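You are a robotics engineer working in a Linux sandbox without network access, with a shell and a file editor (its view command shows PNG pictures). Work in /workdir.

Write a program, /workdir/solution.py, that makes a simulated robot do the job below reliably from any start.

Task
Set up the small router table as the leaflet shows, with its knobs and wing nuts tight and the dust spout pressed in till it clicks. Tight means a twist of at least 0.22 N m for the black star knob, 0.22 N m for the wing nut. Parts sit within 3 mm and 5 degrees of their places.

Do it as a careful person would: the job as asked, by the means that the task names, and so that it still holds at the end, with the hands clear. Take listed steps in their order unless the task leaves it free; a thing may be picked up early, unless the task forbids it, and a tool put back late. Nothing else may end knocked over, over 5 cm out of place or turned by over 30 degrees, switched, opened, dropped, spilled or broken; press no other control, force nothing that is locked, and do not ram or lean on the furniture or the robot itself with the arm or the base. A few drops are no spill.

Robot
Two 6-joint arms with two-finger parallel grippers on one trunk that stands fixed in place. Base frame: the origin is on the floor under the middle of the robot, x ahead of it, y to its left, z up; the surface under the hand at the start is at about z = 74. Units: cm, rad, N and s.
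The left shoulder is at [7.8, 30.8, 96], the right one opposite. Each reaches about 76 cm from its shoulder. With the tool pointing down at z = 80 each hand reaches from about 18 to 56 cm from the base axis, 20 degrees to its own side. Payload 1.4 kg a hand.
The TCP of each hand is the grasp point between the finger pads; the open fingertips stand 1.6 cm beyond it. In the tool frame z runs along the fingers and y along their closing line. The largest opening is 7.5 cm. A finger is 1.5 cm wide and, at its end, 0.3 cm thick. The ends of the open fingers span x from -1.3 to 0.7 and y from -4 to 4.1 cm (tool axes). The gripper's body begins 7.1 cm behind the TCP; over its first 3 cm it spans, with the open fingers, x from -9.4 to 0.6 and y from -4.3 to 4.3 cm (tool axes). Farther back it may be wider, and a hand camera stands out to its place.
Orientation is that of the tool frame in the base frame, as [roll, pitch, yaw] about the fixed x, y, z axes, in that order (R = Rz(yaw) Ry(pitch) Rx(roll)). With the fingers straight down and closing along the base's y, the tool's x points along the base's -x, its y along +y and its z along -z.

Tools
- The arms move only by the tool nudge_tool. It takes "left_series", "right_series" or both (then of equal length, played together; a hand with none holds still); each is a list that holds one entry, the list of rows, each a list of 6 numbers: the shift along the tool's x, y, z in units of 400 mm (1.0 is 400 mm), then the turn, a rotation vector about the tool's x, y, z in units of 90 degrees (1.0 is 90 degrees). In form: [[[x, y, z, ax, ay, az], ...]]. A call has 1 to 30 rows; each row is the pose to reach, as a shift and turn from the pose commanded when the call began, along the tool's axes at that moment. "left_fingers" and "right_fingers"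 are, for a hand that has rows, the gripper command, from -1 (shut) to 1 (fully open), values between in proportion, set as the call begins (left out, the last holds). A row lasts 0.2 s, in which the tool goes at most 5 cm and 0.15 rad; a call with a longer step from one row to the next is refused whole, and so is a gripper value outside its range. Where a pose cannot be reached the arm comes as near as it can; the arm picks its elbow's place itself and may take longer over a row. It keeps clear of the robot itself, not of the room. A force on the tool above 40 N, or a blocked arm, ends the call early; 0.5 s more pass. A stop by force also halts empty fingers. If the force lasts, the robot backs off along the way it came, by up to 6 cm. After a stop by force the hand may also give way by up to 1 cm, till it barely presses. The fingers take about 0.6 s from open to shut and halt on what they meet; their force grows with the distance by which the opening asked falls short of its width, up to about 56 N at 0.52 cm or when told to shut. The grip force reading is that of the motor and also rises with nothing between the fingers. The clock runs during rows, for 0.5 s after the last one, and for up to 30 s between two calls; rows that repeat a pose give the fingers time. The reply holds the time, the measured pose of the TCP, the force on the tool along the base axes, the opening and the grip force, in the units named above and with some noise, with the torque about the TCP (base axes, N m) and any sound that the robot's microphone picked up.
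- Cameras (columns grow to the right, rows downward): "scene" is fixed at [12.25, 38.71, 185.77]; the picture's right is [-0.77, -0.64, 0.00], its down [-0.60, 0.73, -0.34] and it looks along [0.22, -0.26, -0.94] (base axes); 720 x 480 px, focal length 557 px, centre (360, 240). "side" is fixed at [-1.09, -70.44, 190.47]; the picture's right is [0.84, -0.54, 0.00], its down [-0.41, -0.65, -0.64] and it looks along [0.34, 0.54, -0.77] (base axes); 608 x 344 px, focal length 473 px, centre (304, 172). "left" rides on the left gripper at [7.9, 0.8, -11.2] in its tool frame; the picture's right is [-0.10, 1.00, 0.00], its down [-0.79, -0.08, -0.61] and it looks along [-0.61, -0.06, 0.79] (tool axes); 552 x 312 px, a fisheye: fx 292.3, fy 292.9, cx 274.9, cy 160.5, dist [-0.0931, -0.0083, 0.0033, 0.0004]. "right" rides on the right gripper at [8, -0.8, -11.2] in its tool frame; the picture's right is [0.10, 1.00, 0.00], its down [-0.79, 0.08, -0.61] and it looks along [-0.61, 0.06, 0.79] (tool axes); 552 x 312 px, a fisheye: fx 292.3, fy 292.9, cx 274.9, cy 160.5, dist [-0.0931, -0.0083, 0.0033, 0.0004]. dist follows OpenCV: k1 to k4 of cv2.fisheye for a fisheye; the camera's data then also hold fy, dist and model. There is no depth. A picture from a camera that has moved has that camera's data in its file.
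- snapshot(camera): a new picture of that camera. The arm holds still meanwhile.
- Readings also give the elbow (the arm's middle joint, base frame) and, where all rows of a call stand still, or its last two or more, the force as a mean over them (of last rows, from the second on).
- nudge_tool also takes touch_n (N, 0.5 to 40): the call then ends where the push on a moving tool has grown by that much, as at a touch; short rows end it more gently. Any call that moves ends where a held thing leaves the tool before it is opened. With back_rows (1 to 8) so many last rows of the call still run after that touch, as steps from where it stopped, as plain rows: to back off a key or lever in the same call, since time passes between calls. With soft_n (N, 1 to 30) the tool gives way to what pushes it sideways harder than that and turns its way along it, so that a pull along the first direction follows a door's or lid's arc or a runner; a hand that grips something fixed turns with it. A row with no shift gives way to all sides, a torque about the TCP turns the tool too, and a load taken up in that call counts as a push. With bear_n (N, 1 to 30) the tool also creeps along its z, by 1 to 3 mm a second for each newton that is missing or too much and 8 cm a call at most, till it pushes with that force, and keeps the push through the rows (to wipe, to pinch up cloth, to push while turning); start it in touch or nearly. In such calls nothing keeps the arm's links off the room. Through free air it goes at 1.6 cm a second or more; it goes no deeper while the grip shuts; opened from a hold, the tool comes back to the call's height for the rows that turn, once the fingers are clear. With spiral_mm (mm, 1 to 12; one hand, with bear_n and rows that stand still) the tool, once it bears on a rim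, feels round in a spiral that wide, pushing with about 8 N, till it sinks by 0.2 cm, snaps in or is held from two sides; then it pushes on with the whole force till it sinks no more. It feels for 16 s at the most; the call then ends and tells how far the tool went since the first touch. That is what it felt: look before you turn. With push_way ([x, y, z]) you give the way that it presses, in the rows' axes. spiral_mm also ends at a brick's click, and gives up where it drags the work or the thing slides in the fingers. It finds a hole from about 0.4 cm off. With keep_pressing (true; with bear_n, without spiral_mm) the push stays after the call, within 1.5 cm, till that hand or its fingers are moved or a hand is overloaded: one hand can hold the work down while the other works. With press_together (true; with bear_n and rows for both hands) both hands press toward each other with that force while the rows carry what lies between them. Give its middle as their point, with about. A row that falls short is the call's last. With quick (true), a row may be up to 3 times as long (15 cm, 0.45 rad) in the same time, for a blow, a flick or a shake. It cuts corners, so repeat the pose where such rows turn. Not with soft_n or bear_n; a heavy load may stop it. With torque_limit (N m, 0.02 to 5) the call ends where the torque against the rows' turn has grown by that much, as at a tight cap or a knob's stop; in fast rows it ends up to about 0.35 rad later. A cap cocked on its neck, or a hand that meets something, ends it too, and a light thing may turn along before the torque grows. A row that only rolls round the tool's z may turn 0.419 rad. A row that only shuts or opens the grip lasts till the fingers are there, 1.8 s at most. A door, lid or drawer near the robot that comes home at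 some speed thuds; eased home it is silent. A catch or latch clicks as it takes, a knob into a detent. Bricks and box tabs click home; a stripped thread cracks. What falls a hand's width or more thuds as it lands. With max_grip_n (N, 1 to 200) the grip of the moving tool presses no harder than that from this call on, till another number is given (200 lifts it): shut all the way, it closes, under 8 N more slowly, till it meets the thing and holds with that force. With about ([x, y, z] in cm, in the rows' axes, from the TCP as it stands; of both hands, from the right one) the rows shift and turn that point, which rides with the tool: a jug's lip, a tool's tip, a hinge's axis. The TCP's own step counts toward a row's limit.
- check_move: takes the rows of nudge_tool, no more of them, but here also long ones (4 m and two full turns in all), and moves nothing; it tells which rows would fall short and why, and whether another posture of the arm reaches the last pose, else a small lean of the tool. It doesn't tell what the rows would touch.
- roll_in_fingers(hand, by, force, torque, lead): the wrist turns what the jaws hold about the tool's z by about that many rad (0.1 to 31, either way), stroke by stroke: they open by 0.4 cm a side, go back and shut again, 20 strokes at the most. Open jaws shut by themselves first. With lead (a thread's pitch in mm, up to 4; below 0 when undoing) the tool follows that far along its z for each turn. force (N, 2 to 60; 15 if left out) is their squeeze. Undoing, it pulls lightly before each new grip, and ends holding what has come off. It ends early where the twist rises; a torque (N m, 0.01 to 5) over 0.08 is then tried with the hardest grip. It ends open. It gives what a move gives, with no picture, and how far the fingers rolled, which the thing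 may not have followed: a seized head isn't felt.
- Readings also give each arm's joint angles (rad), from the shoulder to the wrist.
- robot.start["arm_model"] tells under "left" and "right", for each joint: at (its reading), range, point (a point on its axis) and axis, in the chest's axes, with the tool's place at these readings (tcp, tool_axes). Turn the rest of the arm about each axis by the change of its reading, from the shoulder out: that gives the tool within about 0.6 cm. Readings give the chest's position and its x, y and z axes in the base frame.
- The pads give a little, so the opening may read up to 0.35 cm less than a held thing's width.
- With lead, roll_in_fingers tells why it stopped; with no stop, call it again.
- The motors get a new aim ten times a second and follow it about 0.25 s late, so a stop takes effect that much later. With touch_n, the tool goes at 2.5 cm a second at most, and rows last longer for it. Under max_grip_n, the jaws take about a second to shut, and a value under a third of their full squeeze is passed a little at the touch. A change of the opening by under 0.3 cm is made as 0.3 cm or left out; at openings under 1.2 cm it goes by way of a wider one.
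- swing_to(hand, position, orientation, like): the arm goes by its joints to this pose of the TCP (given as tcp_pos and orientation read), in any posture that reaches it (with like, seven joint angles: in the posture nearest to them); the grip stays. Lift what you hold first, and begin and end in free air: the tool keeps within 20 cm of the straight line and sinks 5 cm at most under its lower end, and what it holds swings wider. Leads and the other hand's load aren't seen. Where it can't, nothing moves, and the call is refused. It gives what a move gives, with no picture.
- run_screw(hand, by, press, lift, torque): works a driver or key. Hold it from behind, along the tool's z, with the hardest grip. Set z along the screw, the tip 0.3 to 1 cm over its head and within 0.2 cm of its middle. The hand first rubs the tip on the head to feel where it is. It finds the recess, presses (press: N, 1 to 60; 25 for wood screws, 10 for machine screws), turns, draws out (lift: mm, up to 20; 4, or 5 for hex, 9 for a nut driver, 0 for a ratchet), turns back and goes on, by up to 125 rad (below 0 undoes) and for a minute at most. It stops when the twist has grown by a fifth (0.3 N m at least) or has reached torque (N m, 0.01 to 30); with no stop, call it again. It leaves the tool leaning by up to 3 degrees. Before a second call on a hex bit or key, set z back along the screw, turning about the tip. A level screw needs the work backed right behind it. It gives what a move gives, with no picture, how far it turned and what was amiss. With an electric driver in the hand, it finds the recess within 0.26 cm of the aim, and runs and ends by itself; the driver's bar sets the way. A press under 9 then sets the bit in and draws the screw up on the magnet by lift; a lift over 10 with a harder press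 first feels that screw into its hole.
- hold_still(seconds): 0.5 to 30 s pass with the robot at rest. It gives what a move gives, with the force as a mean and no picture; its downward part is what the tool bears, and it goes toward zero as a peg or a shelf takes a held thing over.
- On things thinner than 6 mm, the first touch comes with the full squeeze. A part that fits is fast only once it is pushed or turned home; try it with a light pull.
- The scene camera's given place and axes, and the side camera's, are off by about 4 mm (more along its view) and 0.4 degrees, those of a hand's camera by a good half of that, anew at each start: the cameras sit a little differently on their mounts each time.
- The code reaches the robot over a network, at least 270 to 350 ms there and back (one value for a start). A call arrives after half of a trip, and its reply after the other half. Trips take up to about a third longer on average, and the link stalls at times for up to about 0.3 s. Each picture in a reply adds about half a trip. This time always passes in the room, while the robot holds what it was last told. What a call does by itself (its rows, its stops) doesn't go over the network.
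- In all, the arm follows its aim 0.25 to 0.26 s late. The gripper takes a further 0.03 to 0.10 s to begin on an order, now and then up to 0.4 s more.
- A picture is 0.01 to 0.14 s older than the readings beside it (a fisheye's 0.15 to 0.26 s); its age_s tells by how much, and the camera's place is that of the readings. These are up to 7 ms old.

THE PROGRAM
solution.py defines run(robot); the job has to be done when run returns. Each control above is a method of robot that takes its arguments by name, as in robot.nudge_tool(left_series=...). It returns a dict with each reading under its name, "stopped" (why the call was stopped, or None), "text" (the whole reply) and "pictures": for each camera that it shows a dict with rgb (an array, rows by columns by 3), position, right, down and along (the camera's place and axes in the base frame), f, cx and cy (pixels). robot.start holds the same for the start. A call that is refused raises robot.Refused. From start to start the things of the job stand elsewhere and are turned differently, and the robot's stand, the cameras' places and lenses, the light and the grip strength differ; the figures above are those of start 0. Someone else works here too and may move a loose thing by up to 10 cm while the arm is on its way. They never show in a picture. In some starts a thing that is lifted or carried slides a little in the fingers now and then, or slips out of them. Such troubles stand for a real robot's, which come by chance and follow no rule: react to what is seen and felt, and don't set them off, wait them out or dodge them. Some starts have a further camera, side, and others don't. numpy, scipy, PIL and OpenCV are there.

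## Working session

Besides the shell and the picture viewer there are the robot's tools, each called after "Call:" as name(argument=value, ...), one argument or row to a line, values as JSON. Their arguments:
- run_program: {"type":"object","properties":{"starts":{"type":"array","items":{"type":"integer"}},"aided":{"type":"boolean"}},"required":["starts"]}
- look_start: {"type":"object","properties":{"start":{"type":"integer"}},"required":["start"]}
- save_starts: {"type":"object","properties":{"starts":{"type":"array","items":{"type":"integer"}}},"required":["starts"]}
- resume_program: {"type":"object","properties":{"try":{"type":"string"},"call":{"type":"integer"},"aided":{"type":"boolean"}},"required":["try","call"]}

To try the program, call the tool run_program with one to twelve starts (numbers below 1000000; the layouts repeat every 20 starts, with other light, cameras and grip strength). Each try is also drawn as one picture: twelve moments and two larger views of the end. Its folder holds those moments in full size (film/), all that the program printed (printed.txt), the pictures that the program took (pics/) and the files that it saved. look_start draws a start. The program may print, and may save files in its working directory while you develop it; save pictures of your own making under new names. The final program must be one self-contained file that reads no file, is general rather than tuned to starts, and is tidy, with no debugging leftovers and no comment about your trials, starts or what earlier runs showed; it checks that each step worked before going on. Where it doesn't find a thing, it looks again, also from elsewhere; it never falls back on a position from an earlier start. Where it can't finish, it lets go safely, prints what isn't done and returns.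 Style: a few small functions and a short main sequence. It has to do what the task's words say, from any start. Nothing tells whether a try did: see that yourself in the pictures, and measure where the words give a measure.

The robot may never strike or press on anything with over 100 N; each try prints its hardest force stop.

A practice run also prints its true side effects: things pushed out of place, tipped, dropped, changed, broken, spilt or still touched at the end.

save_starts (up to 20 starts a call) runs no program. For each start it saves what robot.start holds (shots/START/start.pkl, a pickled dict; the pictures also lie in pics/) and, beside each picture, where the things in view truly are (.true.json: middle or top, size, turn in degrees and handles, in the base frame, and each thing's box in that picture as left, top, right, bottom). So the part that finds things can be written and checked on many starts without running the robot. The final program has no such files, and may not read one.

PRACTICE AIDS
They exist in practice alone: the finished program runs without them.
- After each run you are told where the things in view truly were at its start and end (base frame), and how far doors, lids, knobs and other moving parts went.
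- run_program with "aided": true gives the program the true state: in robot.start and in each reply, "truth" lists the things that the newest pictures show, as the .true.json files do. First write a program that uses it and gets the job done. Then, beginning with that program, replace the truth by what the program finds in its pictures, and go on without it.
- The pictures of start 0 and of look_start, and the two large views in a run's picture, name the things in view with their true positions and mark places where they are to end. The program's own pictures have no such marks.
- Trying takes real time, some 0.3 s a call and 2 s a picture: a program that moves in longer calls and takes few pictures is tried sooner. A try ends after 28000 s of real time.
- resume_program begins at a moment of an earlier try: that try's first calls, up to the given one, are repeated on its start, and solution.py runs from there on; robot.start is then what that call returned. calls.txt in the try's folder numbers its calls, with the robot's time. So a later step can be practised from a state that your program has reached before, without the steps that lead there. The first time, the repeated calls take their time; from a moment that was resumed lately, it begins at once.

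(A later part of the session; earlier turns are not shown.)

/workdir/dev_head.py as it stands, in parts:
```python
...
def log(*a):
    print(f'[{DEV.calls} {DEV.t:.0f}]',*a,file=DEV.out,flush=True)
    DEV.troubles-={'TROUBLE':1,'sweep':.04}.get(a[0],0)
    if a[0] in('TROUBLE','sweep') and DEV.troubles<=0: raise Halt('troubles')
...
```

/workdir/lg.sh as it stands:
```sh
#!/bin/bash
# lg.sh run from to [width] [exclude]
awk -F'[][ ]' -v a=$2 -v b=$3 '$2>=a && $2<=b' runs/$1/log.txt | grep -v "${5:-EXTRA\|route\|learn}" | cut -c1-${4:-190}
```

Call:
run_program(
  starts=[21,22,24,25,28,29,32,34,35,36,38,39],
  aided=true,
)

```text
start 21: the program ran to its end; ended at 3496 s after 1358 calls; force stops 0; side effects: rt wing1 is still touched; picture: runs/031_start21/film.png
truly, at the start (base frame, cm): small router table middle [40.1, 22.8, 79.6], turned -84.0 degrees; router fence middle [48.1, 49.9, 76.4], turned -4.0 degrees; orange bit guard middle [37.5, -5.2, 75.3], turned 0.0 degrees; red stop block middle [36.1, -15.1, 75.8], turned 18.0 degrees; wooden riser middle [34.2, 70.9, 74.6], turned 80.0 degrees; yellow featherboard middle [44.8, 60.7, 74.6], turned 8.0 degrees; thick white washer middle [56.2, 4.7, 74.4], turned -142.0 degrees; thick white washer middle [27.7, -11.3, 74.4], turned -96.0 degrees; black dust spout middle [58.3, 73.1, 75.9], turned -10.0 degrees; black star knob middle [42.7, -19.2, 75.3], turned -57.0 degrees; wing nut middle [44.9, -5.2, 74.7], turned 139.0 degrees; black star knob middle [30.9, -23.3, 75.3], turned -96.0 degrees; wing nut middle [64.8, -8.4, 74.7], turned 108.0 degrees
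truly, at the end (base frame, cm): small router table middle [40.2, 22.8, 79.6], turned -85.0 degrees; router fence middle [45.5, 23.3, 84.6], turned -85.0 degrees; orange bit guard middle [37.5, -5.2, 75.3], turned 0.0 degrees; red stop block middle [36.1, -15.1, 75.8], turned 18.0 degrees; wooden riser middle [32.6, 22.2, 82.8], turned -85.0 degrees; yellow featherboard middle [33.8, 22.3, 84.0], turned -85.0 degrees; black dust spout middle [45.4, 23.3, 87.2], turned 7.0 degrees; black star knob middle [46.4, 34.5, 85.5], turned 28.0 degrees; wing nut middle [33.0, 18.7, 85.7], turned 141.0 degrees; black star knob middle [48.4, 12.6, 85.5], turned 89.0 degrees; wing nut middle [32.3, 18.2, 86.7], turned -132.0 degrees; router table leaflet middle [69.3, 22.0, 96.3], turned -90.0 degrees

start 22: the program ran to its end; ended at 1832 s after 528 calls; force stops 0; side effects: none; picture: runs/031_start22/film.png
truly, at the start (base frame, cm): small router table middle [35.3, 16.8, 79.6], turned -92.0 degrees; router fence middle [37.6, 41.8, 76.4], turned 1.0 degrees; orange bit guard middle [53.3, -17.9, 76.1], turned -151.0 degrees; red stop block middle [29.1, -7.9, 75.8], turned -37.0 degrees; wooden riser middle [37.4, 71.4, 74.6], turned -172.0 degrees; yellow featherboard middle [48.4, 62.0, 74.6], turned -158.0 degrees; thick white washer middle [51.4, 10.4, 74.4], turned -52.0 degrees; thick white washer middle [22.3, -4.4, 74.4], turned -9.0 degrees; black dust spout middle [61.8, 56.2, 75.9], turned 148.0 degrees; black star knob middle [37.0, -11.2, 75.3], turned -117.0 degrees; wing nut middle [51.4, -29.5, 74.7], turned -52.0 degrees; black star knob middle [32.0, -19.6, 75.3], turned 45.0 degrees; wing nut middle [25.6, -18.3, 74.7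], turned 177.0 degrees
truly, at the end (base frame, cm): small router table middle [30.8, 16.7, 79.6], turned -93.0 degrees; router fence middle [36.1, 16.4, 84.6], turned -93.0 degrees; orange bit guard middle [53.3, -17.9, 76.1], turned -151.0 degrees; red stop block middle [29.1, -7.9, 75.8], turned -37.0 degrees; wooden riser middle [37.4, 71.4, 74.6], turned -172.0 degrees; yellow featherboard middle [48.4, 62.0, 74.6], turned -158.0 degrees; thick white washer middle [38.7, 27.3, 83.8], turned -90.0 degrees; thick white washer middle [37.3, 5.3, 83.8], turned -21.0 degrees; black dust spout middle [50.9, 34.1, 75.9], turned -155.0 degrees; black star knob middle [37.4, 5.3, 85.5], turned -43.0 degrees; wing nut middle [51.4, -29.5, 74.7], turned -52.0 degrees; black star knob middle [38.7, 27.2, 85.5], turned 77.0 degrees; wing nut middle [25.6, -18.3, 74.7], turned 177.0 degrees; router table leaflet middle [65.4, 16.0, 96.3], turned -90.0 degrees

start 24: the program ran to its end; ended at 2501 s after 933 calls; force stops 0; side effects: none; picture: runs/031_start24/film.png
truly, at the start (base frame, cm): small router table middle [51.5, 16.6, 79.6], turned -91.0 degrees; router fence middle [48.6, 41.9, 76.4], turned -5.0 degrees; orange bit guard middle [37.5, -27.2, 75.3], turned -175.0 degrees; red stop block middle [45.1, -14.0, 75.8], turned 114.0 degrees; wooden riser middle [40.9, 63.3, 74.6], turned 109.0 degrees; yellow featherboard middle [50.7, 60.2, 74.6], turned -88.0 degrees; thick white washer middle [57.0, -27.6, 74.4], turned -100.0 degrees; thick white washer middle [36.1, 19.5, 74.4], turned 126.0 degrees; black dust spout middle [65.9, 56.3, 75.9], turned -128.0 degrees; black star knob middle [48.7, -20.9, 75.3], turned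 -116.0 degrees; wing nut middle [38.6, -12.5, 74.7], turned 2.0 degrees; black star knob middle [41.3, -4.5, 75.3], turned 2.0 degrees; wing nut middle [40.9, -21.7, 74.7], turned 91.0 degrees
truly, at the end (base frame, cm): small router table middle [44.0, 23.5, 79.6], turned -96.0 degrees; router fence middle [49.3, 22.9, 84.6], turned -96.0 degrees; orange bit guard middle [44.1, 23.5, 87.6], turned -96.0 degrees; red stop block middle [42.2, 36.3, 82.8], turned -96.0 degrees; wooden riser middle [36.4, 24.4, 82.8], turned -97.0 degrees; yellow featherboard middle [37.6, 24.2, 84.0], turned -97.0 degrees; black dust spout middle [49.2, 22.9, 87.2], turned 171.0 degrees; black star knob middle [52.4, 33.7, 85.5], turned -106.0 degrees; wing nut middle [36.1, 20.9, 85.7], turned -98.0 degrees; black star knob middle [50.0, 11.8, 85.5], turned -102.0 degrees; wing nut middle [36.9, 27.8, 85.7], turned 84.0 degrees

start 25: the program ran to its end; ended at 2411 s after 896 calls; force stops 0; side effects: none; picture: runs/031_start25/film.png
truly, at the start (base frame, cm): small router table middle [46.9, 14.6, 79.6], turned -91.0 degrees; router fence middle [52.7, 44.1, 76.4], turned 16.0 degrees; orange bit guard middle [49.0, -24.0, 75.3], turned 162.0 degrees; red stop block middle [64.0, -16.7, 75.4], turned -139.0 degrees; wooden riser middle [40.0, 66.8, 74.6], turned 121.0 degrees; yellow featherboard middle [50.6, 60.9, 74.6], turned 76.0 degrees; thick white washer middle [36.7, -21.1, 74.4], turned -146.0 degrees; thick white washer middle [43.2, -11.3, 74.4], turned 144.0 degrees; black dust spout middle [66.4, 59.8, 75.9], turned -80.0 degrees; black star knob middle [37.6, -7.9, 75.3], turned 1.0 degrees; wing nut middle [30.4, 8.1,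 74.7], turned 87.0 degrees; black star knob middle [61.0, -27.3, 75.3], turned -76.0 degrees; wing nut middle [72.1, -11.5, 74.7], turned -131.0 degrees
truly, at the end (base frame, cm): small router table middle [42.9, 20.4, 79.6], turned -100.0 degrees; router fence middle [48.2, 19.5, 84.6], turned -100.0 degrees; orange bit guard middle [49.0, -24.0, 75.3], turned 162.0 degrees; red stop block middle [63.7, -19.4, 75.4], turned 41.0 degrees; wooden riser middle [35.4, 21.7, 82.8], turned 80.0 degrees; yellow featherboard middle [36.6, 21.5, 84.0], turned -100.0 degrees; thick white washer middle [51.9, 30.0, 83.8], turned 97.0 degrees; thick white washer middle [48.1, 8.2, 83.8], turned 77.0 degrees; black dust spout middle [48.1, 19.5, 87.2], turned -81.0 degrees; black star knob middle [48.1, 8.3, 85.5], turned 14.0 degrees; wing nut middle [34.8, 18.2, 85.7], turned -88.0 degrees; black star knob middle [51.9, 29.9, 85.5], turned -46.0 degrees; wing nut middle [36.0, 25.1, 85.7], turned -41.0 degrees; router table leaflet middle [74.3, 17.0, 96.3], turned -90.0 degrees

start 28: the program ran to its end; ended at 2710 s after 1009 calls; force stops 0; side effects: none; picture: runs/031_start28/film.png
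truly, at the start (base frame, cm): small router table middle [46.4, 17.2, 79.6], turned -91.0 degrees; router fence middle [50.3, 42.9, 76.4], turned 10.0 degrees; orange bit guard middle [42.3, -25.7, 75.3], turned -104.0 degrees; red stop block middle [49.8, -9.9, 75.8], turned 164.0 degrees; wooden riser middle [48.9, 68.5, 74.6], turned -89.0 degrees; yellow featherboard middle [76.0, 48.4, 74.6], turned -101.0 degrees; thick white washer middle [70.4, -24.5, 74.4], turned -54.0 degrees; thick white washer middle [71.0, -8.1, 74.4], turned -54.0 degrees; black dust spout middle [38.0, 56.1, 75.9], turned -58.0 degrees; black star knob middle [49.4, -3.0, 75.3], turned 179.0 degrees; wing nut middle [52.8, -22.4, 74.7], turned 178.0 degrees; black star knob middle [42.4, -7.3, 75.3], turned -129.0 degrees; wing nut middle [40.4, -14.4, 74.7], turned 137.0 degrees
truly, at the end (base frame, cm): small router table middle [43.3, 19.8, 79.6], turned -92.0 degrees; router fence middle [48.7, 19.6, 84.6], turned -92.0 degrees; orange bit guard middle [43.4, 19.8, 87.6], turned -92.0 degrees; red stop block middle [40.6, 32.4, 82.8], turned 88.0 degrees; wooden riser middle [35.7, 20.1, 82.8], turned -92.0 degrees; yellow featherboard middle [36.9, 20.1, 84.0], turned -92.0 degrees; black dust spout middle [48.6, 19.6, 87.2], turned -59.0 degrees; black star knob middle [51.0, 30.5, 85.5], turned -160.0 degrees; wing nut middle [35.9, 23.6, 85.7], turned 86.0 degrees; black star knob middle [50.1, 8.5, 85.5], turned -161.0 degrees; wing nut middle [35.6, 16.6, 85.7], turned -83.0 degrees

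start 29: the program ran to its end; ended at 2069 s after 791 calls; force stops 0; side effects: none; picture: runs/031_start29/film.png
truly, at the start (base frame, cm): small router table middle [45.7, 23.7, 79.6], turned -88.0 degrees; router fence middle [42.9, 46.6, 76.4], turned 0.0 degrees; orange bit guard middle [37.9, -19.2, 75.3], turned -109.0 degrees; red stop block middle [42.3, -11.2, 75.8], turned -16.0 degrees; wooden riser middle [30.4, 67.3, 74.6], turned 104.0 degrees; yellow featherboard middle [42.2, 60.5, 74.6], turned 18.0 degrees; thick white washer middle [48.8, 3.7, 74.4], turned -135.0 degrees; thick white washer middle [30.7, -18.0, 74.4], turned 79.0 degrees; black dust spout middle [62.8, 64.7, 75.9], turned -138.0 degrees; black star knob middle [36.7, -0.9, 75.3], turned -154.0 degrees; wing nut middle [32.9, -8.5, 74.7], turned 175.0 degrees; black star knob middle [51.9, -22.9, 75.3], turned 81.0 degrees; wing nut middle [66.5, -16.9, 74.7], turned 25.0 degrees
truly, at the end (base frame, cm): small router table middle [42.8, 22.6, 79.6], turned -95.0 degrees; router fence middle [48.1, 22.2, 84.6], turned -95.0 degrees; orange bit guard middle [42.8, 22.7, 87.6], turned -95.0 degrees; red stop block middle [40.7, 35.3, 82.8], turned 85.0 degrees; wooden riser middle [35.2, 23.3, 82.8], turned -95.0 degrees; yellow featherboard middle [36.4, 23.2, 84.0], turned -95.0 degrees; thick white washer middle [48.9, 11.0, 83.8], turned -111.0 degrees; thick white washer middle [50.9, 32.9, 83.8], turned 124.0 degrees; black dust spout middle [48.0, 22.2, 87.2], turned 69.0 degrees; black star knob middle [48.9, 11.0, 85.5], turned -162.0 degrees; wing nut middle [34.9, 19.8, 85.7], turned 96.0 degrees; black star knob middle [50.9, 32.9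, 85.5], turned 76.0 degrees; wing nut middle [35.5, 26.8, 85.7], turned 82.0 degrees

start 32: the program ran to its end; ended at 2721 s after 1017 calls; force stops 0; side effects: none; picture: runs/031_start32/film.png
truly, at the start (base frame, cm): small router table middle [42.4, 28.5, 79.6], turned -83.0 degrees; router fence middle [42.2, 57.0, 76.4], turned -7.0 degrees; orange bit guard middle [43.3, -8.2, 75.3], turned -101.0 degrees; red stop block middle [55.1, -12.3, 75.8], turned -21.0 degrees; wooden riser middle [31.3, 75.6, 74.6], turned 70.0 degrees; yellow featherboard middle [40.5, 74.5, 74.6], turned -89.0 degrees; thick white washer middle [37.8, -5.6, 74.4], turned -158.0 degrees; thick white washer middle [35.6, -13.1, 74.4], turned -17.0 degrees; black dust spout middle [51.3, 72.4, 75.9], turned 110.0 degrees; black star knob middle [41.7, 1.2, 75.3], turned -58.0 degrees; wing nut middle [33.4, 3.5, 74.7], turned -104.0 degrees; black star knob middle [27.7, -7.2, 75.3], turned 116.0 degrees; wing nut middle [69.6, 3.4, 74.7], turned 116.0 degrees
truly, at the end (base frame, cm): small router table middle [42.4, 28.4, 79.6], turned -83.0 degrees; router fence middle [47.7, 29.1, 84.6], turned -83.0 degrees; orange bit guard middle [42.4, 28.5, 87.6], turned -83.0 degrees; red stop block middle [37.7, 40.5, 82.8], turned -83.0 degrees; wooden riser middle [34.8, 27.6, 82.8], turned 97.0 degrees; yellow featherboard middle [36.0, 27.7, 84.0], turned -83.0 degrees; black dust spout middle [47.6, 29.1, 87.2], turned -137.0 degrees; black star knob middle [48.2, 40.2, 85.5], turned 87.0 degrees; wing nut middle [35.3, 24.1, 85.7], turned 110.0 degrees; black star knob middle [50.9, 18.4, 85.5], turned -152.0 degrees; wing nut middle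 [34.4, 31.0, 85.7], turned 97.0 degrees

start 34: the program ran to its end; ended at 1220 s after 418 calls; force stops 0; side effects: none; picture: runs/031_start34/film.png
truly, at the start (base frame, cm): small router table middle [48.9, 28.3, 79.6], turned -82.0 degrees; router fence middle [48.9, 53.5, 76.4], turned -6.0 degrees; orange bit guard middle [69.4, -4.6, 75.3], turned -147.0 degrees; red stop block middle [42.5, -4.7, 75.8], turned 66.0 degrees; wooden riser middle [38.7, 78.6, 74.6], turned -146.0 degrees; yellow featherboard middle [52.0, 68.8, 74.6], turned 29.0 degrees; thick white washer middle [49.9, -16.7, 74.4], turned -61.0 degrees; thick white washer middle [45.1, -17.6, 74.4], turned -155.0 degrees; black dust spout middle [72.3, 58.6, 75.9], turned -11.0 degrees; black star knob middle [35.5, -8.6, 75.3], turned 145.0 degrees; wing nut middle [53.1, -11.0, 74.7], turned -103.0 degrees; black star knob middle [48.7, 2.7, 75.3], turned -102.0 degrees; wing nut middle [71.2, -14.0, 74.7], turned -46.0 degrees
truly, at the end (base frame, cm): small router table middle [45.3, 29.5, 79.6], turned -89.0 degrees; router fence middle [50.6, 29.6, 84.6], turned -89.0 degrees; orange bit guard middle [69.4, -4.6, 75.3], turned -147.0 degrees; red stop block middle [42.5, -4.7, 75.8], turned 66.0 degrees; wooden riser middle [38.7, 78.6, 74.6], turned -146.0 degrees; yellow featherboard middle [52.0, 68.8, 74.6], turned 29.0 degrees; thick white washer middle [52.3, 40.6, 83.8], turned -1.0 degrees; thick white washer middle [52.6, 18.7, 83.8], turned -124.0 degrees; black dust spout middle [77.5, 53.4, 75.9], turned 141.0 degrees; black star knob middle [52.7, 18.7, 85.5], turned 23.0 degrees; wing nut middle [53.1, -11.0, 74.7], turned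 -103.0 degrees; black star knob middle [52.3, 40.7, 85.5], turned -97.0 degrees; wing nut middle [71.2, -14.0, 74.7], turned -46.0 degrees; router table leaflet middle [74.3, 27.0, 96.3], turned -90.0 degrees

start 35: the program ran to its end; ended at 2585 s after 994 calls; force stops 0; side effects: none; picture: runs/031_start35/film.png
truly, at the start (base frame, cm): small router table middle [44.7, 17.5, 79.6], turned -87.0 degrees; router fence middle [43.0, 53.1, 76.4], turned 87.0 degrees; orange bit guard middle [36.4, -8.5, 75.3], turned 84.0 degrees; red stop block middle [63.6, -11.2, 75.8], turned -61.0 degrees; wooden riser middle [31.8, 43.3, 74.6], turned 110.0 degrees; yellow featherboard middle [58.9, 66.6, 74.6], turned -29.0 degrees; thick white washer middle [61.0, -17.5, 74.4], turned -35.0 degrees; thick white washer middle [29.4, -5.9, 74.4], turned -77.0 degrees; black dust spout middle [67.3, 46.4, 75.9], turned 67.0 degrees; black star knob middle [41.6, -18.7, 75.3], turned 76.0 degrees; wing nut middle [41.1, -4.2, 74.7], turned -21.0 degrees; black star knob middle [52.4, -27.9, 75.3], turned 98.0 degrees; wing nut middle [42.8, -11.6, 74.7], turned -110.0 degrees
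truly, at the end (base frame, cm): small router table middle [42.0, 18.8, 79.6], turned -84.0 degrees; router fence middle [47.2, 19.3, 84.6], turned -85.0 degrees; orange bit guard middle [42.0, 18.8, 87.6], turned -85.0 degrees; red stop block middle [37.6, 30.9, 82.8], turned 96.0 degrees; wooden riser middle [34.4, 18.1, 82.8], turned -84.0 degrees; yellow featherboard middle [35.6, 18.2, 84.0], turned -84.0 degrees; black dust spout middle [47.1, 19.3, 87.2], turned -103.0 degrees; black star knob middle [50.2, 8.6, 85.5], turned -89.0 degrees; wing nut middle [34.8, 14.6, 85.7], turned -92.0 degrees; black star knob middle [48.1, 30.5, 85.5], turned -44.0 degrees; wing nut middle [34.1, 21.6, 85.7], turned -75.0 degrees; green hose plug middle [30.5, 84.4, 74.7], turned 90.0 degrees

start 36: the program ran to its end; ended at 3435 s after 1287 calls; force stops 0; side effects: rt wing1 is still touched; picture: runs/031_start36/film.png
truly, at the start (base frame, cm): small router table middle [45.5, 22.3, 79.6], turned -91.0 degrees; router fence middle [44.5, 47.4, 76.4], turned 0.0 degrees; orange bit guard middle [28.2, 8.6, 75.3], turned -76.0 degrees; red stop block middle [60.9, -4.3, 75.8], turned -17.0 degrees; wooden riser middle [52.2, 67.7, 74.6], turned -102.0 degrees; yellow featherboard middle [34.6, 70.1, 74.6], turned 59.0 degrees; thick white washer middle [37.4, -5.7, 74.4], turned 82.0 degrees; thick white washer middle [28.2, -20.4, 74.4], turned -176.0 degrees; black dust spout middle [55.7, 57.3, 75.9], turned 82.0 degrees; black star knob middle [39.1, 1.2, 75.3], turned -70.0 degrees; wing nut middle [31.5, -3.7, 74.7], turned -86.0 degrees; black star knob middle [49.6, -23.1, 75.3], turned -179.0 degrees; wing nut middle [71.4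, -13.0, 74.7], turned 136.0 degrees
truly, at the end (base frame, cm): small router table middle [44.3, 25.9, 79.6], turned -90.0 degrees; router fence middle [49.6, 25.9, 84.6], turned -90.0 degrees; orange bit guard middle [28.2, 8.6, 75.3], turned -76.0 degrees; red stop block middle [60.9, -4.3, 75.8], turned -17.0 degrees; wooden riser middle [36.7, 25.8, 82.8], turned -90.0 degrees; yellow featherboard middle [37.9, 25.9, 84.0], turned -89.0 degrees; black dust spout middle [49.5, 25.9, 87.2], turned -162.0 degrees; black star knob middle [51.6, 15.0, 85.5], turned -155.0 degrees; wing nut middle [36.8, 22.4, 85.7], turned 127.0 degrees; black star knob middle [51.5, 37.0, 85.5], turned -94.0 degrees; wing nut middle [36.0, 22.2, 87.1], turned 70.0 degrees; router table leaflet middle [69.3, 22.0, 96.3], turned -90.0 degrees

start 38: the program ran to its end; ended at 2732 s after 1031 calls; force stops 0; side effects: none; picture: runs/031_start38/film.png
truly, at the start (base frame, cm): small router table middle [39.0, 23.4, 79.6], turned -88.0 degrees; router fence middle [38.1, 46.6, 76.4], turned 3.0 degrees; orange bit guard middle [53.5, -5.8, 76.1], turned -158.0 degrees; red stop block middle [61.8, -15.3, 75.8], turned 21.0 degrees; wooden riser middle [35.5, 66.8, 74.6], turned 112.0 degrees; yellow featherboard middle [49.7, 69.8, 74.6], turned -92.0 degrees; thick white washer middle [23.1, 20.7, 74.4], turned 99.0 degrees; thick white washer middle [37.1, -12.8, 74.4], turned -142.0 degrees; black dust spout middle [50.4, 57.8, 75.9], turned 76.0 degrees; black star knob middle [25.2, 1.6, 75.3], turned -88.0 degrees; wing nut middle [24.6, -24.2, 74.7], turned -160.0 degrees; black star knob middle [28.6, -6.1, 75.3], turned -175.0 degrees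; wing nut middle [37.3, -0.8, 74.7], turned 80.0 degrees; router table leaflet middle [64.3, 22.0, 96.3], turned -90.0 degrees
truly, at the end (base frame, cm): small router table middle [39.2, 24.3, 79.6], turned -85.0 degrees; router fence middle [44.4, 24.8, 84.6], turned -85.0 degrees; orange bit guard middle [39.1, 24.4, 87.6], turned -84.0 degrees; red stop block middle [34.9, 36.4, 82.8], turned -85.0 degrees; wooden riser middle [31.7, 23.7, 82.8], turned 95.0 degrees; yellow featherboard middle [32.9, 23.7, 84.0], turned -85.0 degrees; thick white washer middle [45.4, 35.8, 83.8], turned 61.0 degrees; black dust spout middle [44.3, 24.8, 87.2], turned -10.0 degrees; black star knob middle [47.3, 14.0, 85.5], turned -37.0 degrees; wing nut middle [31.3, 27.1, 85.7], turned 96.0 degrees; black star knob middle [45.4, 35.9, 85.5], turned -73.0 degrees; wing nut middle [31.9, 20.1, 85.7], turned 105.0 degrees; green hose plug middle [25.5, 89.4, 74.7], turned 90.0 degrees

start 39: the program ran to its end; ended at 2269 s after 861 calls; force stops 0; side effects: none; picture: runs/031_start39/film.png
truly, at the start (base frame, cm): small router table middle [49.7, 26.0, 79.6], turned -93.0 degrees; router fence middle [65.2, 56.0, 76.4], turned 177.0 degrees; orange bit guard middle [65.8, -2.5, 75.3], turned -162.0 degrees; red stop block middle [54.8, -21.8, 75.8], turned 53.0 degrees; wooden riser middle [33.0, 33.5, 74.6], turned 104.0 degrees; yellow featherboard middle [40.3, 59.5, 74.6], turned -109.0 degrees; thick white washer middle [73.8, -9.8, 74.4], turned 7.0 degrees; thick white washer middle [32.4, -23.8, 74.4], turned 42.0 degrees; black dust spout middle [50.2, 71.4, 75.9], turned -153.0 degrees; black star knob middle [40.5, -2.0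, 75.3], turned 1.0 degrees; wing nut middle [35.5, 4.2, 74.7], turned 157.0 degrees; black star knob middle [49.3, -11.0, 75.3], turned 176.0 degrees; wing nut middle [66.2, -9.5, 74.7], turned -168.0 degrees
truly, at the end (base frame, cm): small router table middle [43.9, 25.7, 79.6], turned -100.0 degrees; router fence middle [49.1, 24.7, 84.6], turned -100.0 degrees; orange bit guard middle [65.8, -2.5, 75.3], turned -162.0 degrees; red stop block middle [54.8, -21.8, 75.8], turned 53.0 degrees; wooden riser middle [36.3, 26.9, 82.8], turned -100.0 degrees; yellow featherboard middle [37.5, 26.8, 84.0], turned -100.0 degrees; black dust spout middle [49.0, 24.7, 87.2], turned 171.0 degrees; black star knob middle [49.1, 13.6, 85.5], turned 54.0 degrees; wing nut middle [35.8, 23.5, 85.7], turned 90.0 degrees; black star knob middle [52.9, 35.3, 85.5], turned -109.0 degrees; wing nut middle [67.1, -8.9, 74.7], turned -170.0 degrees; router table leaflet middle [74.3, 22.0, 96.3], turned -90.0 degrees
```

```bash
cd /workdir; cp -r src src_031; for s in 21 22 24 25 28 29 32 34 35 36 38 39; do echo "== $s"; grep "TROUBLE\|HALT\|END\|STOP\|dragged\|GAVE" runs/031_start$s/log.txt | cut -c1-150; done
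```

```text
== 21
[651 1746] STOP {'stopped': 'stopped in row 4 (left hand): the held thing left the tool; the commanded pose is now the measured one', 'stopped in row 
[652 1747] TROUBLE the left arm was stopped
[655 1751] STOP {'stopped': 'stopped in row 5 (left hand): the held thing left the tool; the commanded pose is now the measured one', 'stopped in row 
[915 2412] TROUBLE the nut does not go in
[1146 2979] TROUBLE the nut does not go in
[1358 3496] HALT time
[1358 3496] END real 4603 cpu 184
== 22
[44 142] STOP {'stopped': 'stopped in row 5 (left hand): the held thing left the tool; the commanded pose is now the measured one', 'stopped in row 5 
[45 143] TROUBLE the left arm was stopped
[120 368] TROUBLE the washer is not where it was
[143 477] dragged [-2.3  -5.54  0.  ] [0.24 0.15 0.  ]
[151 532] dragged [-2.3  -5.54  0.  ] None
[151 532] TROUBLE the washer is lost from sight
[169 616] dragged [0. 8. 0.] [-0.4   7.83  0.  ]
[177 666] dragged [-0.  -2.6  0. ] [ 0.18 -0.1   0.01]
[186 722] dragged [0.51 2.55 0.  ] [ 0.31  2.56 -0.06]
[194 771] dragged [0.51 2.55 0.  ] [ 0.29  1.26 -0.03]
[202 821] dragged [0.51 2.55 0.  ] [ 0.37  1.58 -0.06]
[210 872] dragged [0.51 2.55 0.  ] [ 0.23  0.1  -0.03]
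[218 924] dragged [0.  2.6 0. ] [ 0.18  2.93 -0.05]
[226 975] dragged [0.  2.6 0. ] [0.05 0.02 0.01]
[231 1017] STOP {'stopped': 'stopped in row 8 (left hand): the arm was blocked; the commanded pose is now the measured one', 'the left forearm leant o
[232 1018] TROUBLE the left arm was stopped
[301 1174] TROUBLE the left hand does not get where it should
[527 1831] STOP {'stopped': 'stopped in row 18 (left hand): the held thing left the tool; the commanded pose is now the measured one', 'stopped in row
[528 1832] TROUBLE the left arm was stopped
[528 1832] HALT troubles
[528 1832] END real 2614 cpu 826
== 24
[527 1417] TROUBLE the right hand does not get where it should
[933 2500] END real 2821 cpu 132
== 25
[677 1839] dragged [-3.06 -7.39  0.  ] [-0.27 -7.31 -0.15]
[688 1882] dragged [-6.65 -4.44  0.  ] [-7.6  -5.85  0.03]
[819 2230] STOP {'stopped': 'stopped in row 4 (left hand): the held thing left the tool; the commanded pose is now the measured one', 'stopped in row 
[820 2231] TROUBLE the left arm was stopped
[838 2270] TROUBLE the nut is not where it was
[849 2299] TROUBLE the nut is not where it was
[864 2336] TROUBLE the fingers missed the nut
[881 2375] TROUBLE the fingers missed the nut
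[896 2410] TROUBLE the fingers missed the nut
[896 2410] HALT troubles
[896 2410] END real 2809 cpu 164
== 28
[88 259] dragged [-5.66 -5.66  0.  ] [-6.23 -6.67  0.01]
[502 1364] dragged [-8.  0.  0.] [-7.01  0.07  0.06]
[511 1394] dragged [-7.85 -1.56  0.  ] [-9.86 -1.96  0.03]
[574 1553] TROUBLE the right hand does not get where it should
[610 1639] TROUBLE the right hand does not get where it should
[758 2082] dragged [-0.99  2.4   0.  ] [ 0.62 -0.31 -0.03]
[1009 2710] END real 3175 cpu 178
== 29
[791 2069] END real 2533 cpu 90
== 32
[641 1678] dragged [-3.06 -7.39  0.  ] [-0.13 -2.9  -0.15]
[652 1728] dragged [-3.06 -7.39  0.  ] [-2.36 -7.06  0.02]
[662 1762] dragged [-4.44 -6.65  0.  ] [-2.97 -6.05 -0.01]
[671 1789] TROUBLE the fingers missed the nut
[691 1843] TROUBLE the fingers missed the nut
[711 1897] TROUBLE the fingers missed the nut
[731 1950] TROUBLE the fingers missed the nut
[752 2018] dragged [-6.65 -4.44  0.  ] [-6.15 -4.09  0.08]
[760 2041] TROUBLE the fingers missed the nut
[1017 2721] END real 3117 cpu 173
== 34
[376 1032] dragged [-7.85  1.56  0.  ] None
[376 1032] TROUBLE the spout is lost from sight
[384 1060] TROUBLE the spout is out of reach
[393 1102] TROUBLE the spout is out of reach
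[402 1143] TROUBLE the spout is out of reach
[410 1184] TROUBLE the spout is out of reach
[418 1220] TROUBLE the spout is out of reach
[418 1220] HALT troubles
[418 1220] END real 1594 cpu 159
== 35
[131 356] TROUBLE the washer is not where it was
[502 1370] dragged [-6.65 -4.44  0.  ] [-5.43 -6.03 -0.07]
[616 1597] TROUBLE the nut is not where it was
[994 2585] END real 3071 cpu 154
== 36
[654 1699] TROUBLE the nut does not get tight
[666 1740] TROUBLE the nut is out of reach
[688 1852] dragged [-6.65 -4.44  0.  ] [-6.15 -4.27 -0.01]
[940 2515] TROUBLE the nut does not go in
[1172 3126] TROUBLE the nut does not go in
[1287 3435] HALT time
[1287 3435] END real 4607 cpu 216
== 38
[63 179] STOP {'left hand out of reach, approached as far as the arm can': "row 24 (row 24: the arm would meet the robot's body; short by 0.4 cm and 0
[64 180] TROUBLE the left arm was stopped
[551 1480] TROUBLE the nut is not where it was
[1031 2731] END real 3258 cpu 136
== 39
[64 193] TROUBLE the fence is not in the hand as it should be
[90 259] TROUBLE the fingers missed the fence
[100 289] TROUBLE the fence is not where it was
[263 687] dragged [-5.66 -5.66  0.  ] [-5.93 -6.15  0.08]
[823 2163] TROUBLE the fingers missed the nut
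[842 2216] TROUBLE the fingers missed the nut
[861 2269] TROUBLE the fingers missed the nut
[861 2269] HALT troubles
[861 2269] END real 2692 cpu 174
```

```bash
cd /workdir && ./lg.sh 031_start21 636 670 200 "follow\|learn\|route\|EXTRA\|noted" | cut -c1-185; echo; ./lg.sh 031_start36 646 668 200 "follow\|learn\|route\|EXTRA\|noted" | cut -c1-185
```

```text
[636 1717] screw -0.41 0.56 [ 0.88 -0.32 -0.36 -1.29  1.11 16.04] F [4.0, 0.9, 0.1] M [-0.23, 0.06, 0.08] w 3.46 lag [ -9. -30.  16. -20.  22.  28.]
[637 1718] screw -0.11 0.52 [ 1.38 -0.13 -0.38 -1.68 -1.1  20.1 ] F [4.4, 0.1, -1.4] M [-0.24, 0.14, 0.08] w 3.46 lag [-10. -30.  15.  29.  23.  31.]
[638 1720] screw 0.19 0.47 [ 1.48 -0.16 -0.4  -4.3  -3.06 10.16] F [0.9, 2.1, -1.3] M [-0.15, 0.15, 0.09] w 3.46 lag [-11. -27. -27.  33.  19.  21.]
[639 1722] screw 0.49 0.43 [ 1.74  0.06  0.05 -0.1  -4.61 14.98] F [-0.4, 3.0, 0.3] M [-0.2, 0.29, 0.09] w 3.46 lag [ -9.  15. -25.  32.  24.  27.]
[640 1723] screw 0.79 0.39 [ 1.74 -0.03  0.11  0.03 -4.05 11.4 ] F [-1.5, 2.2, 0.2] M [-0.05, 0.09, 0.09] w 3.46 lag [ -9.  14. -24.  31.  23.  24.]
[641 1725] screw 1.09 0.34 [ 1.62 -0.29 -0.21  1.59 -5.34 12.31] F [-2.3, 1.0, -1.0] M [0.05, 0.31, 0.09] w 3.46 lag [ -7.  15. -26.  34.  25.  27.]
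[642 1726] screw 1.37 0.3 [ 1.61  0.95 -0.3   1.   -5.08 15.73] F [-3.5, 0.8, 0.7] M [0.0, -0.24, 0.11] w 3.46 lag [  5.  16. -28.  34.  23.  26.]
[647 1739] screw -1.47 0.26 [ 0.63 -0.25 -0.2   0.52 -4.95 18.61] F [1.4, -0.2, 0.4] M [-0.11, -0.22, 0.13] w 3.46 lag [ -7. -25.  10. -18.  24.  34.]
[648 1741] screw -1.17 0.22 [ 0.58  0.01 -0.07  0.01 -3.6  24.28] F [2.5, -0.3, 1.2] M [-0.16, -0.1, 0.19] w 3.46 lag [ -8. -25.  11. -20.  25.  37.]
[649 1743] screw -0.87 0.18 [ 0.8  -0.32  0.04 -2.59 -2.08 46.19] F [2.4, 0.1, 1.2] M [-0.17, -0.05, 0.35] w 3.46 lag [-10. -27.  14. -22.  26.  58.]
[650 1744] screw -0.57 0.13 [ 2.19 -0.03  0.24  2.42 -7.16 44.18] F [2.7, 0.3, 1.3] M [0.1, 0.01, 0.28] w 3.42 lag [ -8. -28.  16. -18.  34.  56.]
[651 1746] STOP {'stopped': 'stopped in row 4 (left hand): the held thing left the tool; the commanded pose is now the measured one', 'stopped in row 4 (left hand)': 'the held thing lef
[652 1747] TROUBLE the left arm was stopped
[655 1751] STOP {'stopped': 'stopped in row 5 (left hand): the held thing left the tool; the commanded pose is now the measured one', 'stopped in row 5 (left hand)': 'the held thing lef
[661 1763] table seen scene 0.9 [ 0.06  0.06  0.07  0.    0.   -0.  ]
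[662 1763] table seen side 0.78 [ 0.03  0.06  0.03 -0.   -0.   -0.  ]
[662 1763] examine nut [52.62 82.61 74.52]
[665 1780] examine nut [65.25 -7.74 74.62]
[670 1802] plan nut [64.85 -7.2 ] 450 cost 8.1 right first 0.8 to [ 45.08 -19.  ] 0.7 lean 39.0 39.0

[649 1690] screw -1.75 0.3 [-0.24 -0.98 -0.52 -2.52  3.75  9.24] F [3.6, -0.3, -0.3] M [0.03, 0.01, 0.06] w 3.46 lag [ -3. -35.  19. -29.  15.  25.]
[650 1692] screw -1.45 0.26 [-0.72 -0.45 -0.27 -4.11  6.07 15.54] F [2.1, -0.7, -0.6] M [0.02, -0.09, 0.1] w 3.46 lag [ -5. -34.  19. -32.  14.  29.]
[651 1694] screw -1.15 0.21 [-0.84 -0.21 -0.19 -4.28  2.4  20.  ] F [3.3, -0.7, 0.3] M [0.11, 0.16, 0.14] w 3.46 lag [ -5. -30.  14. -27.  16.  33.]
[652 1695] screw -0.85 0.17 [-1.11  0.39 -0.47 -4.2   5.91 38.16] F [1.2, -0.4, -1.1] M [0.03, 0.06, 0.28] w 3.46 lag [ -8.  -6.  15. -30.  18.  48.]
[653 1697] screw -0.55 0.13 [ 0.33  0.33 -0.25 -4.82  0.29 35.83] F [1.4, -0.4, -1.9] M [0.11, 0.04, 0.21] w 3.4 lag [ -8. -31.  -2. -23.  19.  46.]
[654 1699] screw -0.25 0.09 [-11.01   7.05  -0.18  26.18  42.29 -17.21] F [-2.7, 0.9, 1.0] M [0.01, -0.08, -0.01] w 0.34 lag [ -6.  -6. -19. -23.  30.  -6.]
[654 1699] TROUBLE the nut does not get tight
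[662 1715] table seen scene 0.86 [-0.03  0.09  0.12  0.    0.    0.  ]
[663 1715] table seen side 0.94 [-0.03  0.09 -0.02  0.    0.    0.  ]
[663 1715] examine nut [52.98 80.66 74.57]
[666 1740] plan nut NONE [52.32 80.56 75.09] take [inf inf] goal 0.8511114304293699 450
[666 1740] plan nut NONE [52.32 80.56 75.09] take [inf inf] goal 0.8511114304293699 450
[666 1740] plan nut NONE [52.32 80.56 75.09] take [inf inf] goal 0.8511114304293699 450
[666 1740] plan nut NONE [52.32 80.56 75.09] take [inf inf] goal 0.8511114304293699 450
[666 1740] TROUBLE the nut is out of reach
```

```bash
cd /workdir && grep -n "def rd" -A4 dev_head.py | cut -c1-300; grep -n "def record" -A6 dev_head.py | cut -c1-300; cat > t48.py <<'EOF'
import re,sys,glob
for f in sorted(glob.glob('runs/0'+sys.argv[1]+'_*/log.txt')):
    seq=[];name=None
    for l in open(f):
        m=re.match(r'\[(\d+) \d+\] peck (\w+)',l)
        if m: name=m[2]
        m=re.match(r'\[(\d+) \d+\] screw \S+ (\S+) \[(.*?)\].*M \[.*, (\S+)\] w (\S+) lag \[(.*)\]',l)
        if m: seq.append((m[2],float(m[4]),float(m[5]),float(m[3].split()[5]),m[1]))
        elif seq and ('DONE' in l or 'TROUBLE' in l):
            if name==sys.argv[2]: print(f[5:-8],seq[-1][4],'h',seq[-1][0],'M',*[s[1] for s in seq[-6:]],'w',*[s[2] for s in seq[-3:]],'lag',*[round(s[3]) for s in seq[-3:]],'' if 'DONE' in l else 'TROUBLE')
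            seq=[]
EOF
python3 t48.py 31 nut; python3 t48.py 28 nut;  python3 t48.py 31 knob | head -8
```

```text
59:def rd(a): return f"F {a.reply[a.name+'_wrist_force']} M {a.reply[a.name+'_moment']} w {a.width} lag {((a.aim-a.q)*1e3).round()}"
60-def tru(shop,name,place,look=False):
61-    """true offset of the part from its place, table frame, mm"""
62-    if not DEV.truth: return ''
63-    if look: shop.robot.snapshot(camera='left')
9:def record(a):
10-    r=a.reply; DEV.rec.append(dict(call=DEV.calls,h=a.name,q=a.q,aim=a.aim,f=r[a.name+'_wrist_force'],m=r[a.name+'_moment'],w=a.width,t=r['time_s']))
11-    extra={k:v for k,v in r.items() if k not in('text','truth','pictures','time_s','stops so far') and not k.startswith(('left_','right_','chest')) and 'allow a turn' not in k and v}
12-    if extra: log('EXTRA',extra)
13-HEIGHT=dict(fence=4.8,riser=1.2,featherboard=1.2,washer=.8,knob=2.6,block=3.6,spout=5.2,guard=3.6,nut=2.2)
14-def things(tr):
15-    T={}
031_start21 650 h 0.13 M 0.09 0.11 0.13 0.19 0.35 0.28 w 3.46 3.46 3.42 lag 24 46 44 TROUBLE
031_start24 695 h 0.14 M 0.07 0.09 0.1 0.14 0.29 0.49 w 3.48 3.48 3.48 lag 18 30 53 
031_start24 834 h 0.13 M 0.12 0.05 0.09 0.18 0.34 0.46 w 3.48 3.46 3.46 lag 21 40 51 
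031_start25 659 h 0.17 M 0.07 0.05 0.08 0.13 0.16 0.4 w 3.48 3.48 3.48 lag 16 23 44 
031_start25 818 h 0.14 M 0.08 0.06 0.07 0.14 0.28 0.35 w 3.48 3.48 3.48 lag 21 32 45 TROUBLE
031_start28 740 h 0.17 M 0.09 0.08 0.07 0.11 0.19 0.4 w 3.48 3.48 3.48 lag 15 25 42 
031_start28 905 h 0.14 M 0.1 0.09 0.1 0.12 0.29 0.62 w 3.51 3.51 3.51 lag 26 41 65 
031_start29 585 h 0.17 M 0.09 0.08 0.1 0.13 0.24 0.4 w 3.48 3.48 3.48 lag 12 21 44 
031_start29 723 h 0.14 M 0.06 0.1 0.07 0.22 0.35 0.56 w 3.46 3.46 3.46 lag 19 40 67 
031_start32 622 h 0.17 M 0.08 0.09 0.08 0.13 0.19 0.4 w 3.46 3.46 3.46 lag 16 26 44 
031_start32 909 h 0.13 M 0.07 0.09 0.1 0.11 0.25 0.41 w 3.46 3.46 3.46 lag 8 30 51 
031_start35 748 h 0.14 M 0.03 0.08 0.09 0.12 0.32 0.47 w 3.5 3.5 3.5 lag 12 36 57 
031_start35 893 h 0.17 M 0.05 0.07 0.09 0.11 0.21 0.37 w 3.47 3.47 3.47 lag 10 20 38 
031_start36 654 h 0.09 M 0.06 0.1 0.14 0.28 0.21 -0.01 w 3.46 3.4 0.34 lag 38 36 -17 TROUBLE
031_start38 792 h 0.17 M 0.06 0.07 0.09 0.11 0.18 0.37 w 3.47 3.47 3.47 lag 14 21 44 
031_start38 930 h 0.13 M 0.05 0.1 0.04 0.17 0.35 0.51 w 3.47 3.47 3.47 lag 20 33 62 
031_start39 807 h 0.17 M 0.09 0.04 0.06 0.12 0.2 0.44 w 3.46 3.46 3.46 lag 15 27 43 
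028_start0 664 h 0.17 M 0.06 0.11 0.09 0.14 0.25 0.44 w 3.49 3.49 3.49 lag 20 30 48 
028_start0 840 h 0.14 M 0.12 0.09 0.1 0.17 0.32 0.53 w 3.48 3.48 3.48 lag 19 32 60 
028_start10 613 h 0.14 M 0.08 0.09 0.14 0.21 0.33 0.53 w 3.46 3.46 3.46 lag 20 41 65 
028_start10 773 h 0.18 M 0.1 0.08 0.06 0.11 0.19 0.4 w 3.49 3.49 3.49 lag 8 16 45 
028_start13 707 h 0.17 M 0.06 0.11 0.1 0.06 0.24 0.47 w 3.48 3.48 3.48 lag 11 22 43 
028_start13 1090 h 0.18 M 0.06 0.07 0.11 0.12 0.19 0.37 w 3.48 3.48 3.48 lag 5 20 39 
028_start2 723 h 0.14 M 0.06 0.1 0.1 0.16 0.34 0.52 w 3.47 3.47 3.47 lag 15 33 62 
028_start2 846 h 0.18 M 0.08 0.06 0.04 0.05 0.19 0.37 w 3.47 3.47 3.47 lag 4 18 39 
028_start7 572 h 0.13 M 0.08 0.06 0.12 0.22 0.35 0.63 w 3.48 3.48 3.48 lag 26 44 71 
028_start7 762 h 0.13 M 0.03 0.08 0.07 0.16 0.36 0.62 w 3.5 3.5 3.5 lag 24 43 73 
031_start21 255 h 0.66 M 0.07 0.07 0.08 0.09 0.31 0.59 w 3.5 3.5 3.5 lag 18 30 58 
031_start21 387 h 0.66 M 0.05 0.1 0.09 0.09 0.31 0.63 w 3.5 3.5 3.5 lag 13 29 64 
031_start22 398 h 0.66 M 0.04 0.05 0.08 0.13 0.33 0.62 w 3.5 3.5 3.5 lag 15 31 62 
031_start22 492 h 0.66 M 0.08 0.11 0.07 0.11 0.3 0.62 w 3.51 3.51 3.51 lag 8 25 59 
031_start24 269 h 0.67 M 0.06 0.11 0.09 0.06 0.14 0.41 w 3.51 3.51 3.51 lag 14 20 36 
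031_start24 378 h 0.66 M 0.08 0.04 0.08 0.14 0.3 0.63 w 3.5 3.5 3.5 lag 10 31 62 
031_start25 278 h 0.67 M 0.04 0.05 0.09 0.09 0.29 0.51 w 3.5 3.5 3.5 lag 16 33 53 
031_start25 388 h 0.67 M 0.05 0.1 0.03 0.11 0.24 0.58 w 3.5 3.5 3.5 lag 10 27 55 
```

```bash
cd /workdir && sed -n '650,653p' runs/031_start21/calls.txt | cut -c1-400; ls runs/031_start21; cat > t49.py <<'EOF'
import re,sys,glob,numpy as np
A=[]
for f in sorted(glob.glob('runs/031_*/log.txt')):
    for l in open(f):
        m=re.match(r'\[(\d+) \d+\] screw \S+ (\S+) \[(.*?)\].*M \[.*, (\S+)\] w (\S+) lag \[(.*)\]',l)
        if m: A.append((float(m[4]),float(m[6].split()[5])))
A=np.array(A)
for lo in range(10,80,6):
    k=(A[:,1]>=lo)&(A[:,1]<lo+6)
    if k.any(): print(lo,k.sum(),A[k,1].mean().round(1),A[k,0].mean().round(3),(A[k,0]-.0085*A[k,1]).std().round(3))
EOF
python3 t49.py; grep -n "nut" src/b_body.py; for s in 21 25 36 24 28 29; do grep "peck nut" runs/031_start$s/log.txt | head -3 | cut -c1-170; done
```

```text
650 1744.3 s nudge_tool
651 1746.2 s nudge_tool
652 1747.2 s swing_to
653 1748.2 s swing_to
calls.txt
film
film.png
log.pkl
log.txt
pics
printed.txt
solution.py
10 10 13.9 0.076 0.03
16 172 19.5 0.073 0.024
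22 463 24.5 0.076 0.026
28 176 29.6 0.088 0.029
34 28 35.9 0.154 0.068
40 16 42.2 0.273 0.064
46 13 47.5 0.305 0.038
52 11 54.3 0.387 0.049
58 5 58.2 0.428 0.096
64 6 66.2 0.533 0.049
70 14 72.3 0.57 0.048
76 4 78.2 0.608 0.034
101:def nut_shape():
135:    table=table_shape(), fence=fence_shape(), knob=knob_shape(), nut=nut_shape(), guard=guard_shape(), block=block_shape(),
[574 1525] peck nut 0 [ 0.32  0.24  7.12 -1.21 -4.21 -1.36] F [0.3, 2.6, 12.6] M [-0.01, 0.03, -0.05] w 3.46 lag [ -9.  33.  28. -47.  -1. -17.] TRUE [ 1.46 -0.44  5.  ] 
[724 1941] peck nut 0 [-1.37 -1.01 12.51 -3.17 -2.04 -1.82] F [-2.0, -1.4, 16.0] M [0.15, 0.06, -0.05] w 3.5 lag [ 13.  55.  44. -82. -25. -13.] TRUE [ 0.46 -0.44  0.  ] 
[731 1960] peck nut 1 [  5.26  -1.12   8.52   0.89 -19.69 -40.71] F [-0.5, 2.4, 13.9] M [0.04, 0.0, -0.29] w 3.46 lag [ -5.  42.  43. -49.  22. -57.] TRUE [ 0.46 -0.44  0
[584 1558] peck nut 0 [-0.52 -0.1   6.49  0.2  -0.85 -2.1 ] F [0.5, 0.4, 11.3] M [0.01, 0.07, 0.01] w 3.5 lag [  3.  36.  28. -48.  20.  16.] TRUE [-0.29  0.13  5.  ] til
[742 2010] peck nut 0 [-0.75  0.6   7.31  1.58  4.42  0.99] F [-1.6, -0.3, 8.4] M [0.07, 0.14, 0.01] w 3.5 lag [  8.  36.  32. -60.  22.  15.] TRUE [0.56 0.2  6.  ] tilt 
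[577 1471] peck nut 0 [ 0.94  0.25  4.38  2.11 -1.49 -1.24] F [0.2, 1.2, 10.0] M [0.0, 0.06, -0.04] w 3.49 lag [  2.  26.  31. -46.  20. -15.] TRUE [ 0.8 -1.   5. ] tilt 
[749 2023] peck nut 0 [  5.01  -3.38  21.76 -15.7  -29.56  -3.24] F [-2.3, -0.1, 21.7] M [-0.09, -0.08, -0.07] w 3.5 lag [ -3.  72.  65. -86. -35. -15.] TRUE [ 0.8 -1.   
[756 2042] peck nut 1 [  6.04  -2.76  19.18 -12.72 -31.54  -2.1 ] F [-2.1, 1.0, 21.5] M [-0.06, -0.12, -0.07] w 3.5 lag [  1.  66.  60. -75. -31. -16.] TRUE [ 0.8 -1.   0
[598 1610] peck nut 0 [-0.62 -1.47  6.04 -5.8   0.98 -4.42] F [1.1, -0.4, 9.8] M [0.0, 0.16, -0.04] w 3.48 lag [ -7.  28.  33. -46. -24. -14.] TRUE [ 0.04 -0.22  6.  ] ti
[605 1628] peck nut 1 [-0.04 -0.98  5.59 -2.32 -0.5  -1.16] F [-1.5, 1.1, 9.1] M [0.0, 0.19, 0.04] w 3.48 lag [ -7.  26.  33. -43. -20.   1.] TRUE [ 0.04 -0.22  7.  ] til
[612 1646] peck nut 2 [ 0.55 -1.24  5.84 -2.56 -5.22 -3.4 ] F [0.5, 0.1, 8.6] M [0.04, 0.12, 0.01] w 3.48 lag [  1.  30.  29. -37.  19.  -0.] TRUE [ 0.04 -0.22  7.  ] til
[665 1796] peck nut 0 [-0.15 -0.05  5.24  1.33  2.95 -0.2 ] F [1.1, 0.9, 10.2] M [-0.08, 0.1, -0.02] w 3.48 lag [  0.  26.  33. -47. -21.   0.] TRUE [0.97 0.3  5.  ] tilt
[829 2252] peck nut 0 [ 0.02 -0.4   5.08 -1.56 -1.14 -1.65] F [-1.1, 1.8, 10.7] M [-0.01, 0.11, 0.06] w 3.48 lag [ -6.  28.  31. -44.  22.  11.] TRUE [1.53 0.34 5.  ] til
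[510 1299] peck nut 0 [-0.27 -0.19  5.46  0.41 -1.65 -5.16] F [-0.1, 0.4, 10.0] M [0.05, 0.07, -0.06] w 3.49 lag [ -6.  28.  29. -46.   0. -17.] TRUE [0.56 0.17 5.  ] til
[647 1681] peck nut 0 [-0.16  0.21  5.05  0.23 -2.22  0.89] F [-0.3, -0.9, 10.2] M [0.17, 0.17, 0.07] w 3.48 lag [  8.  29.  28. -46.  20.   1.] TRUE [1.46 0.44 5.  ] til
```

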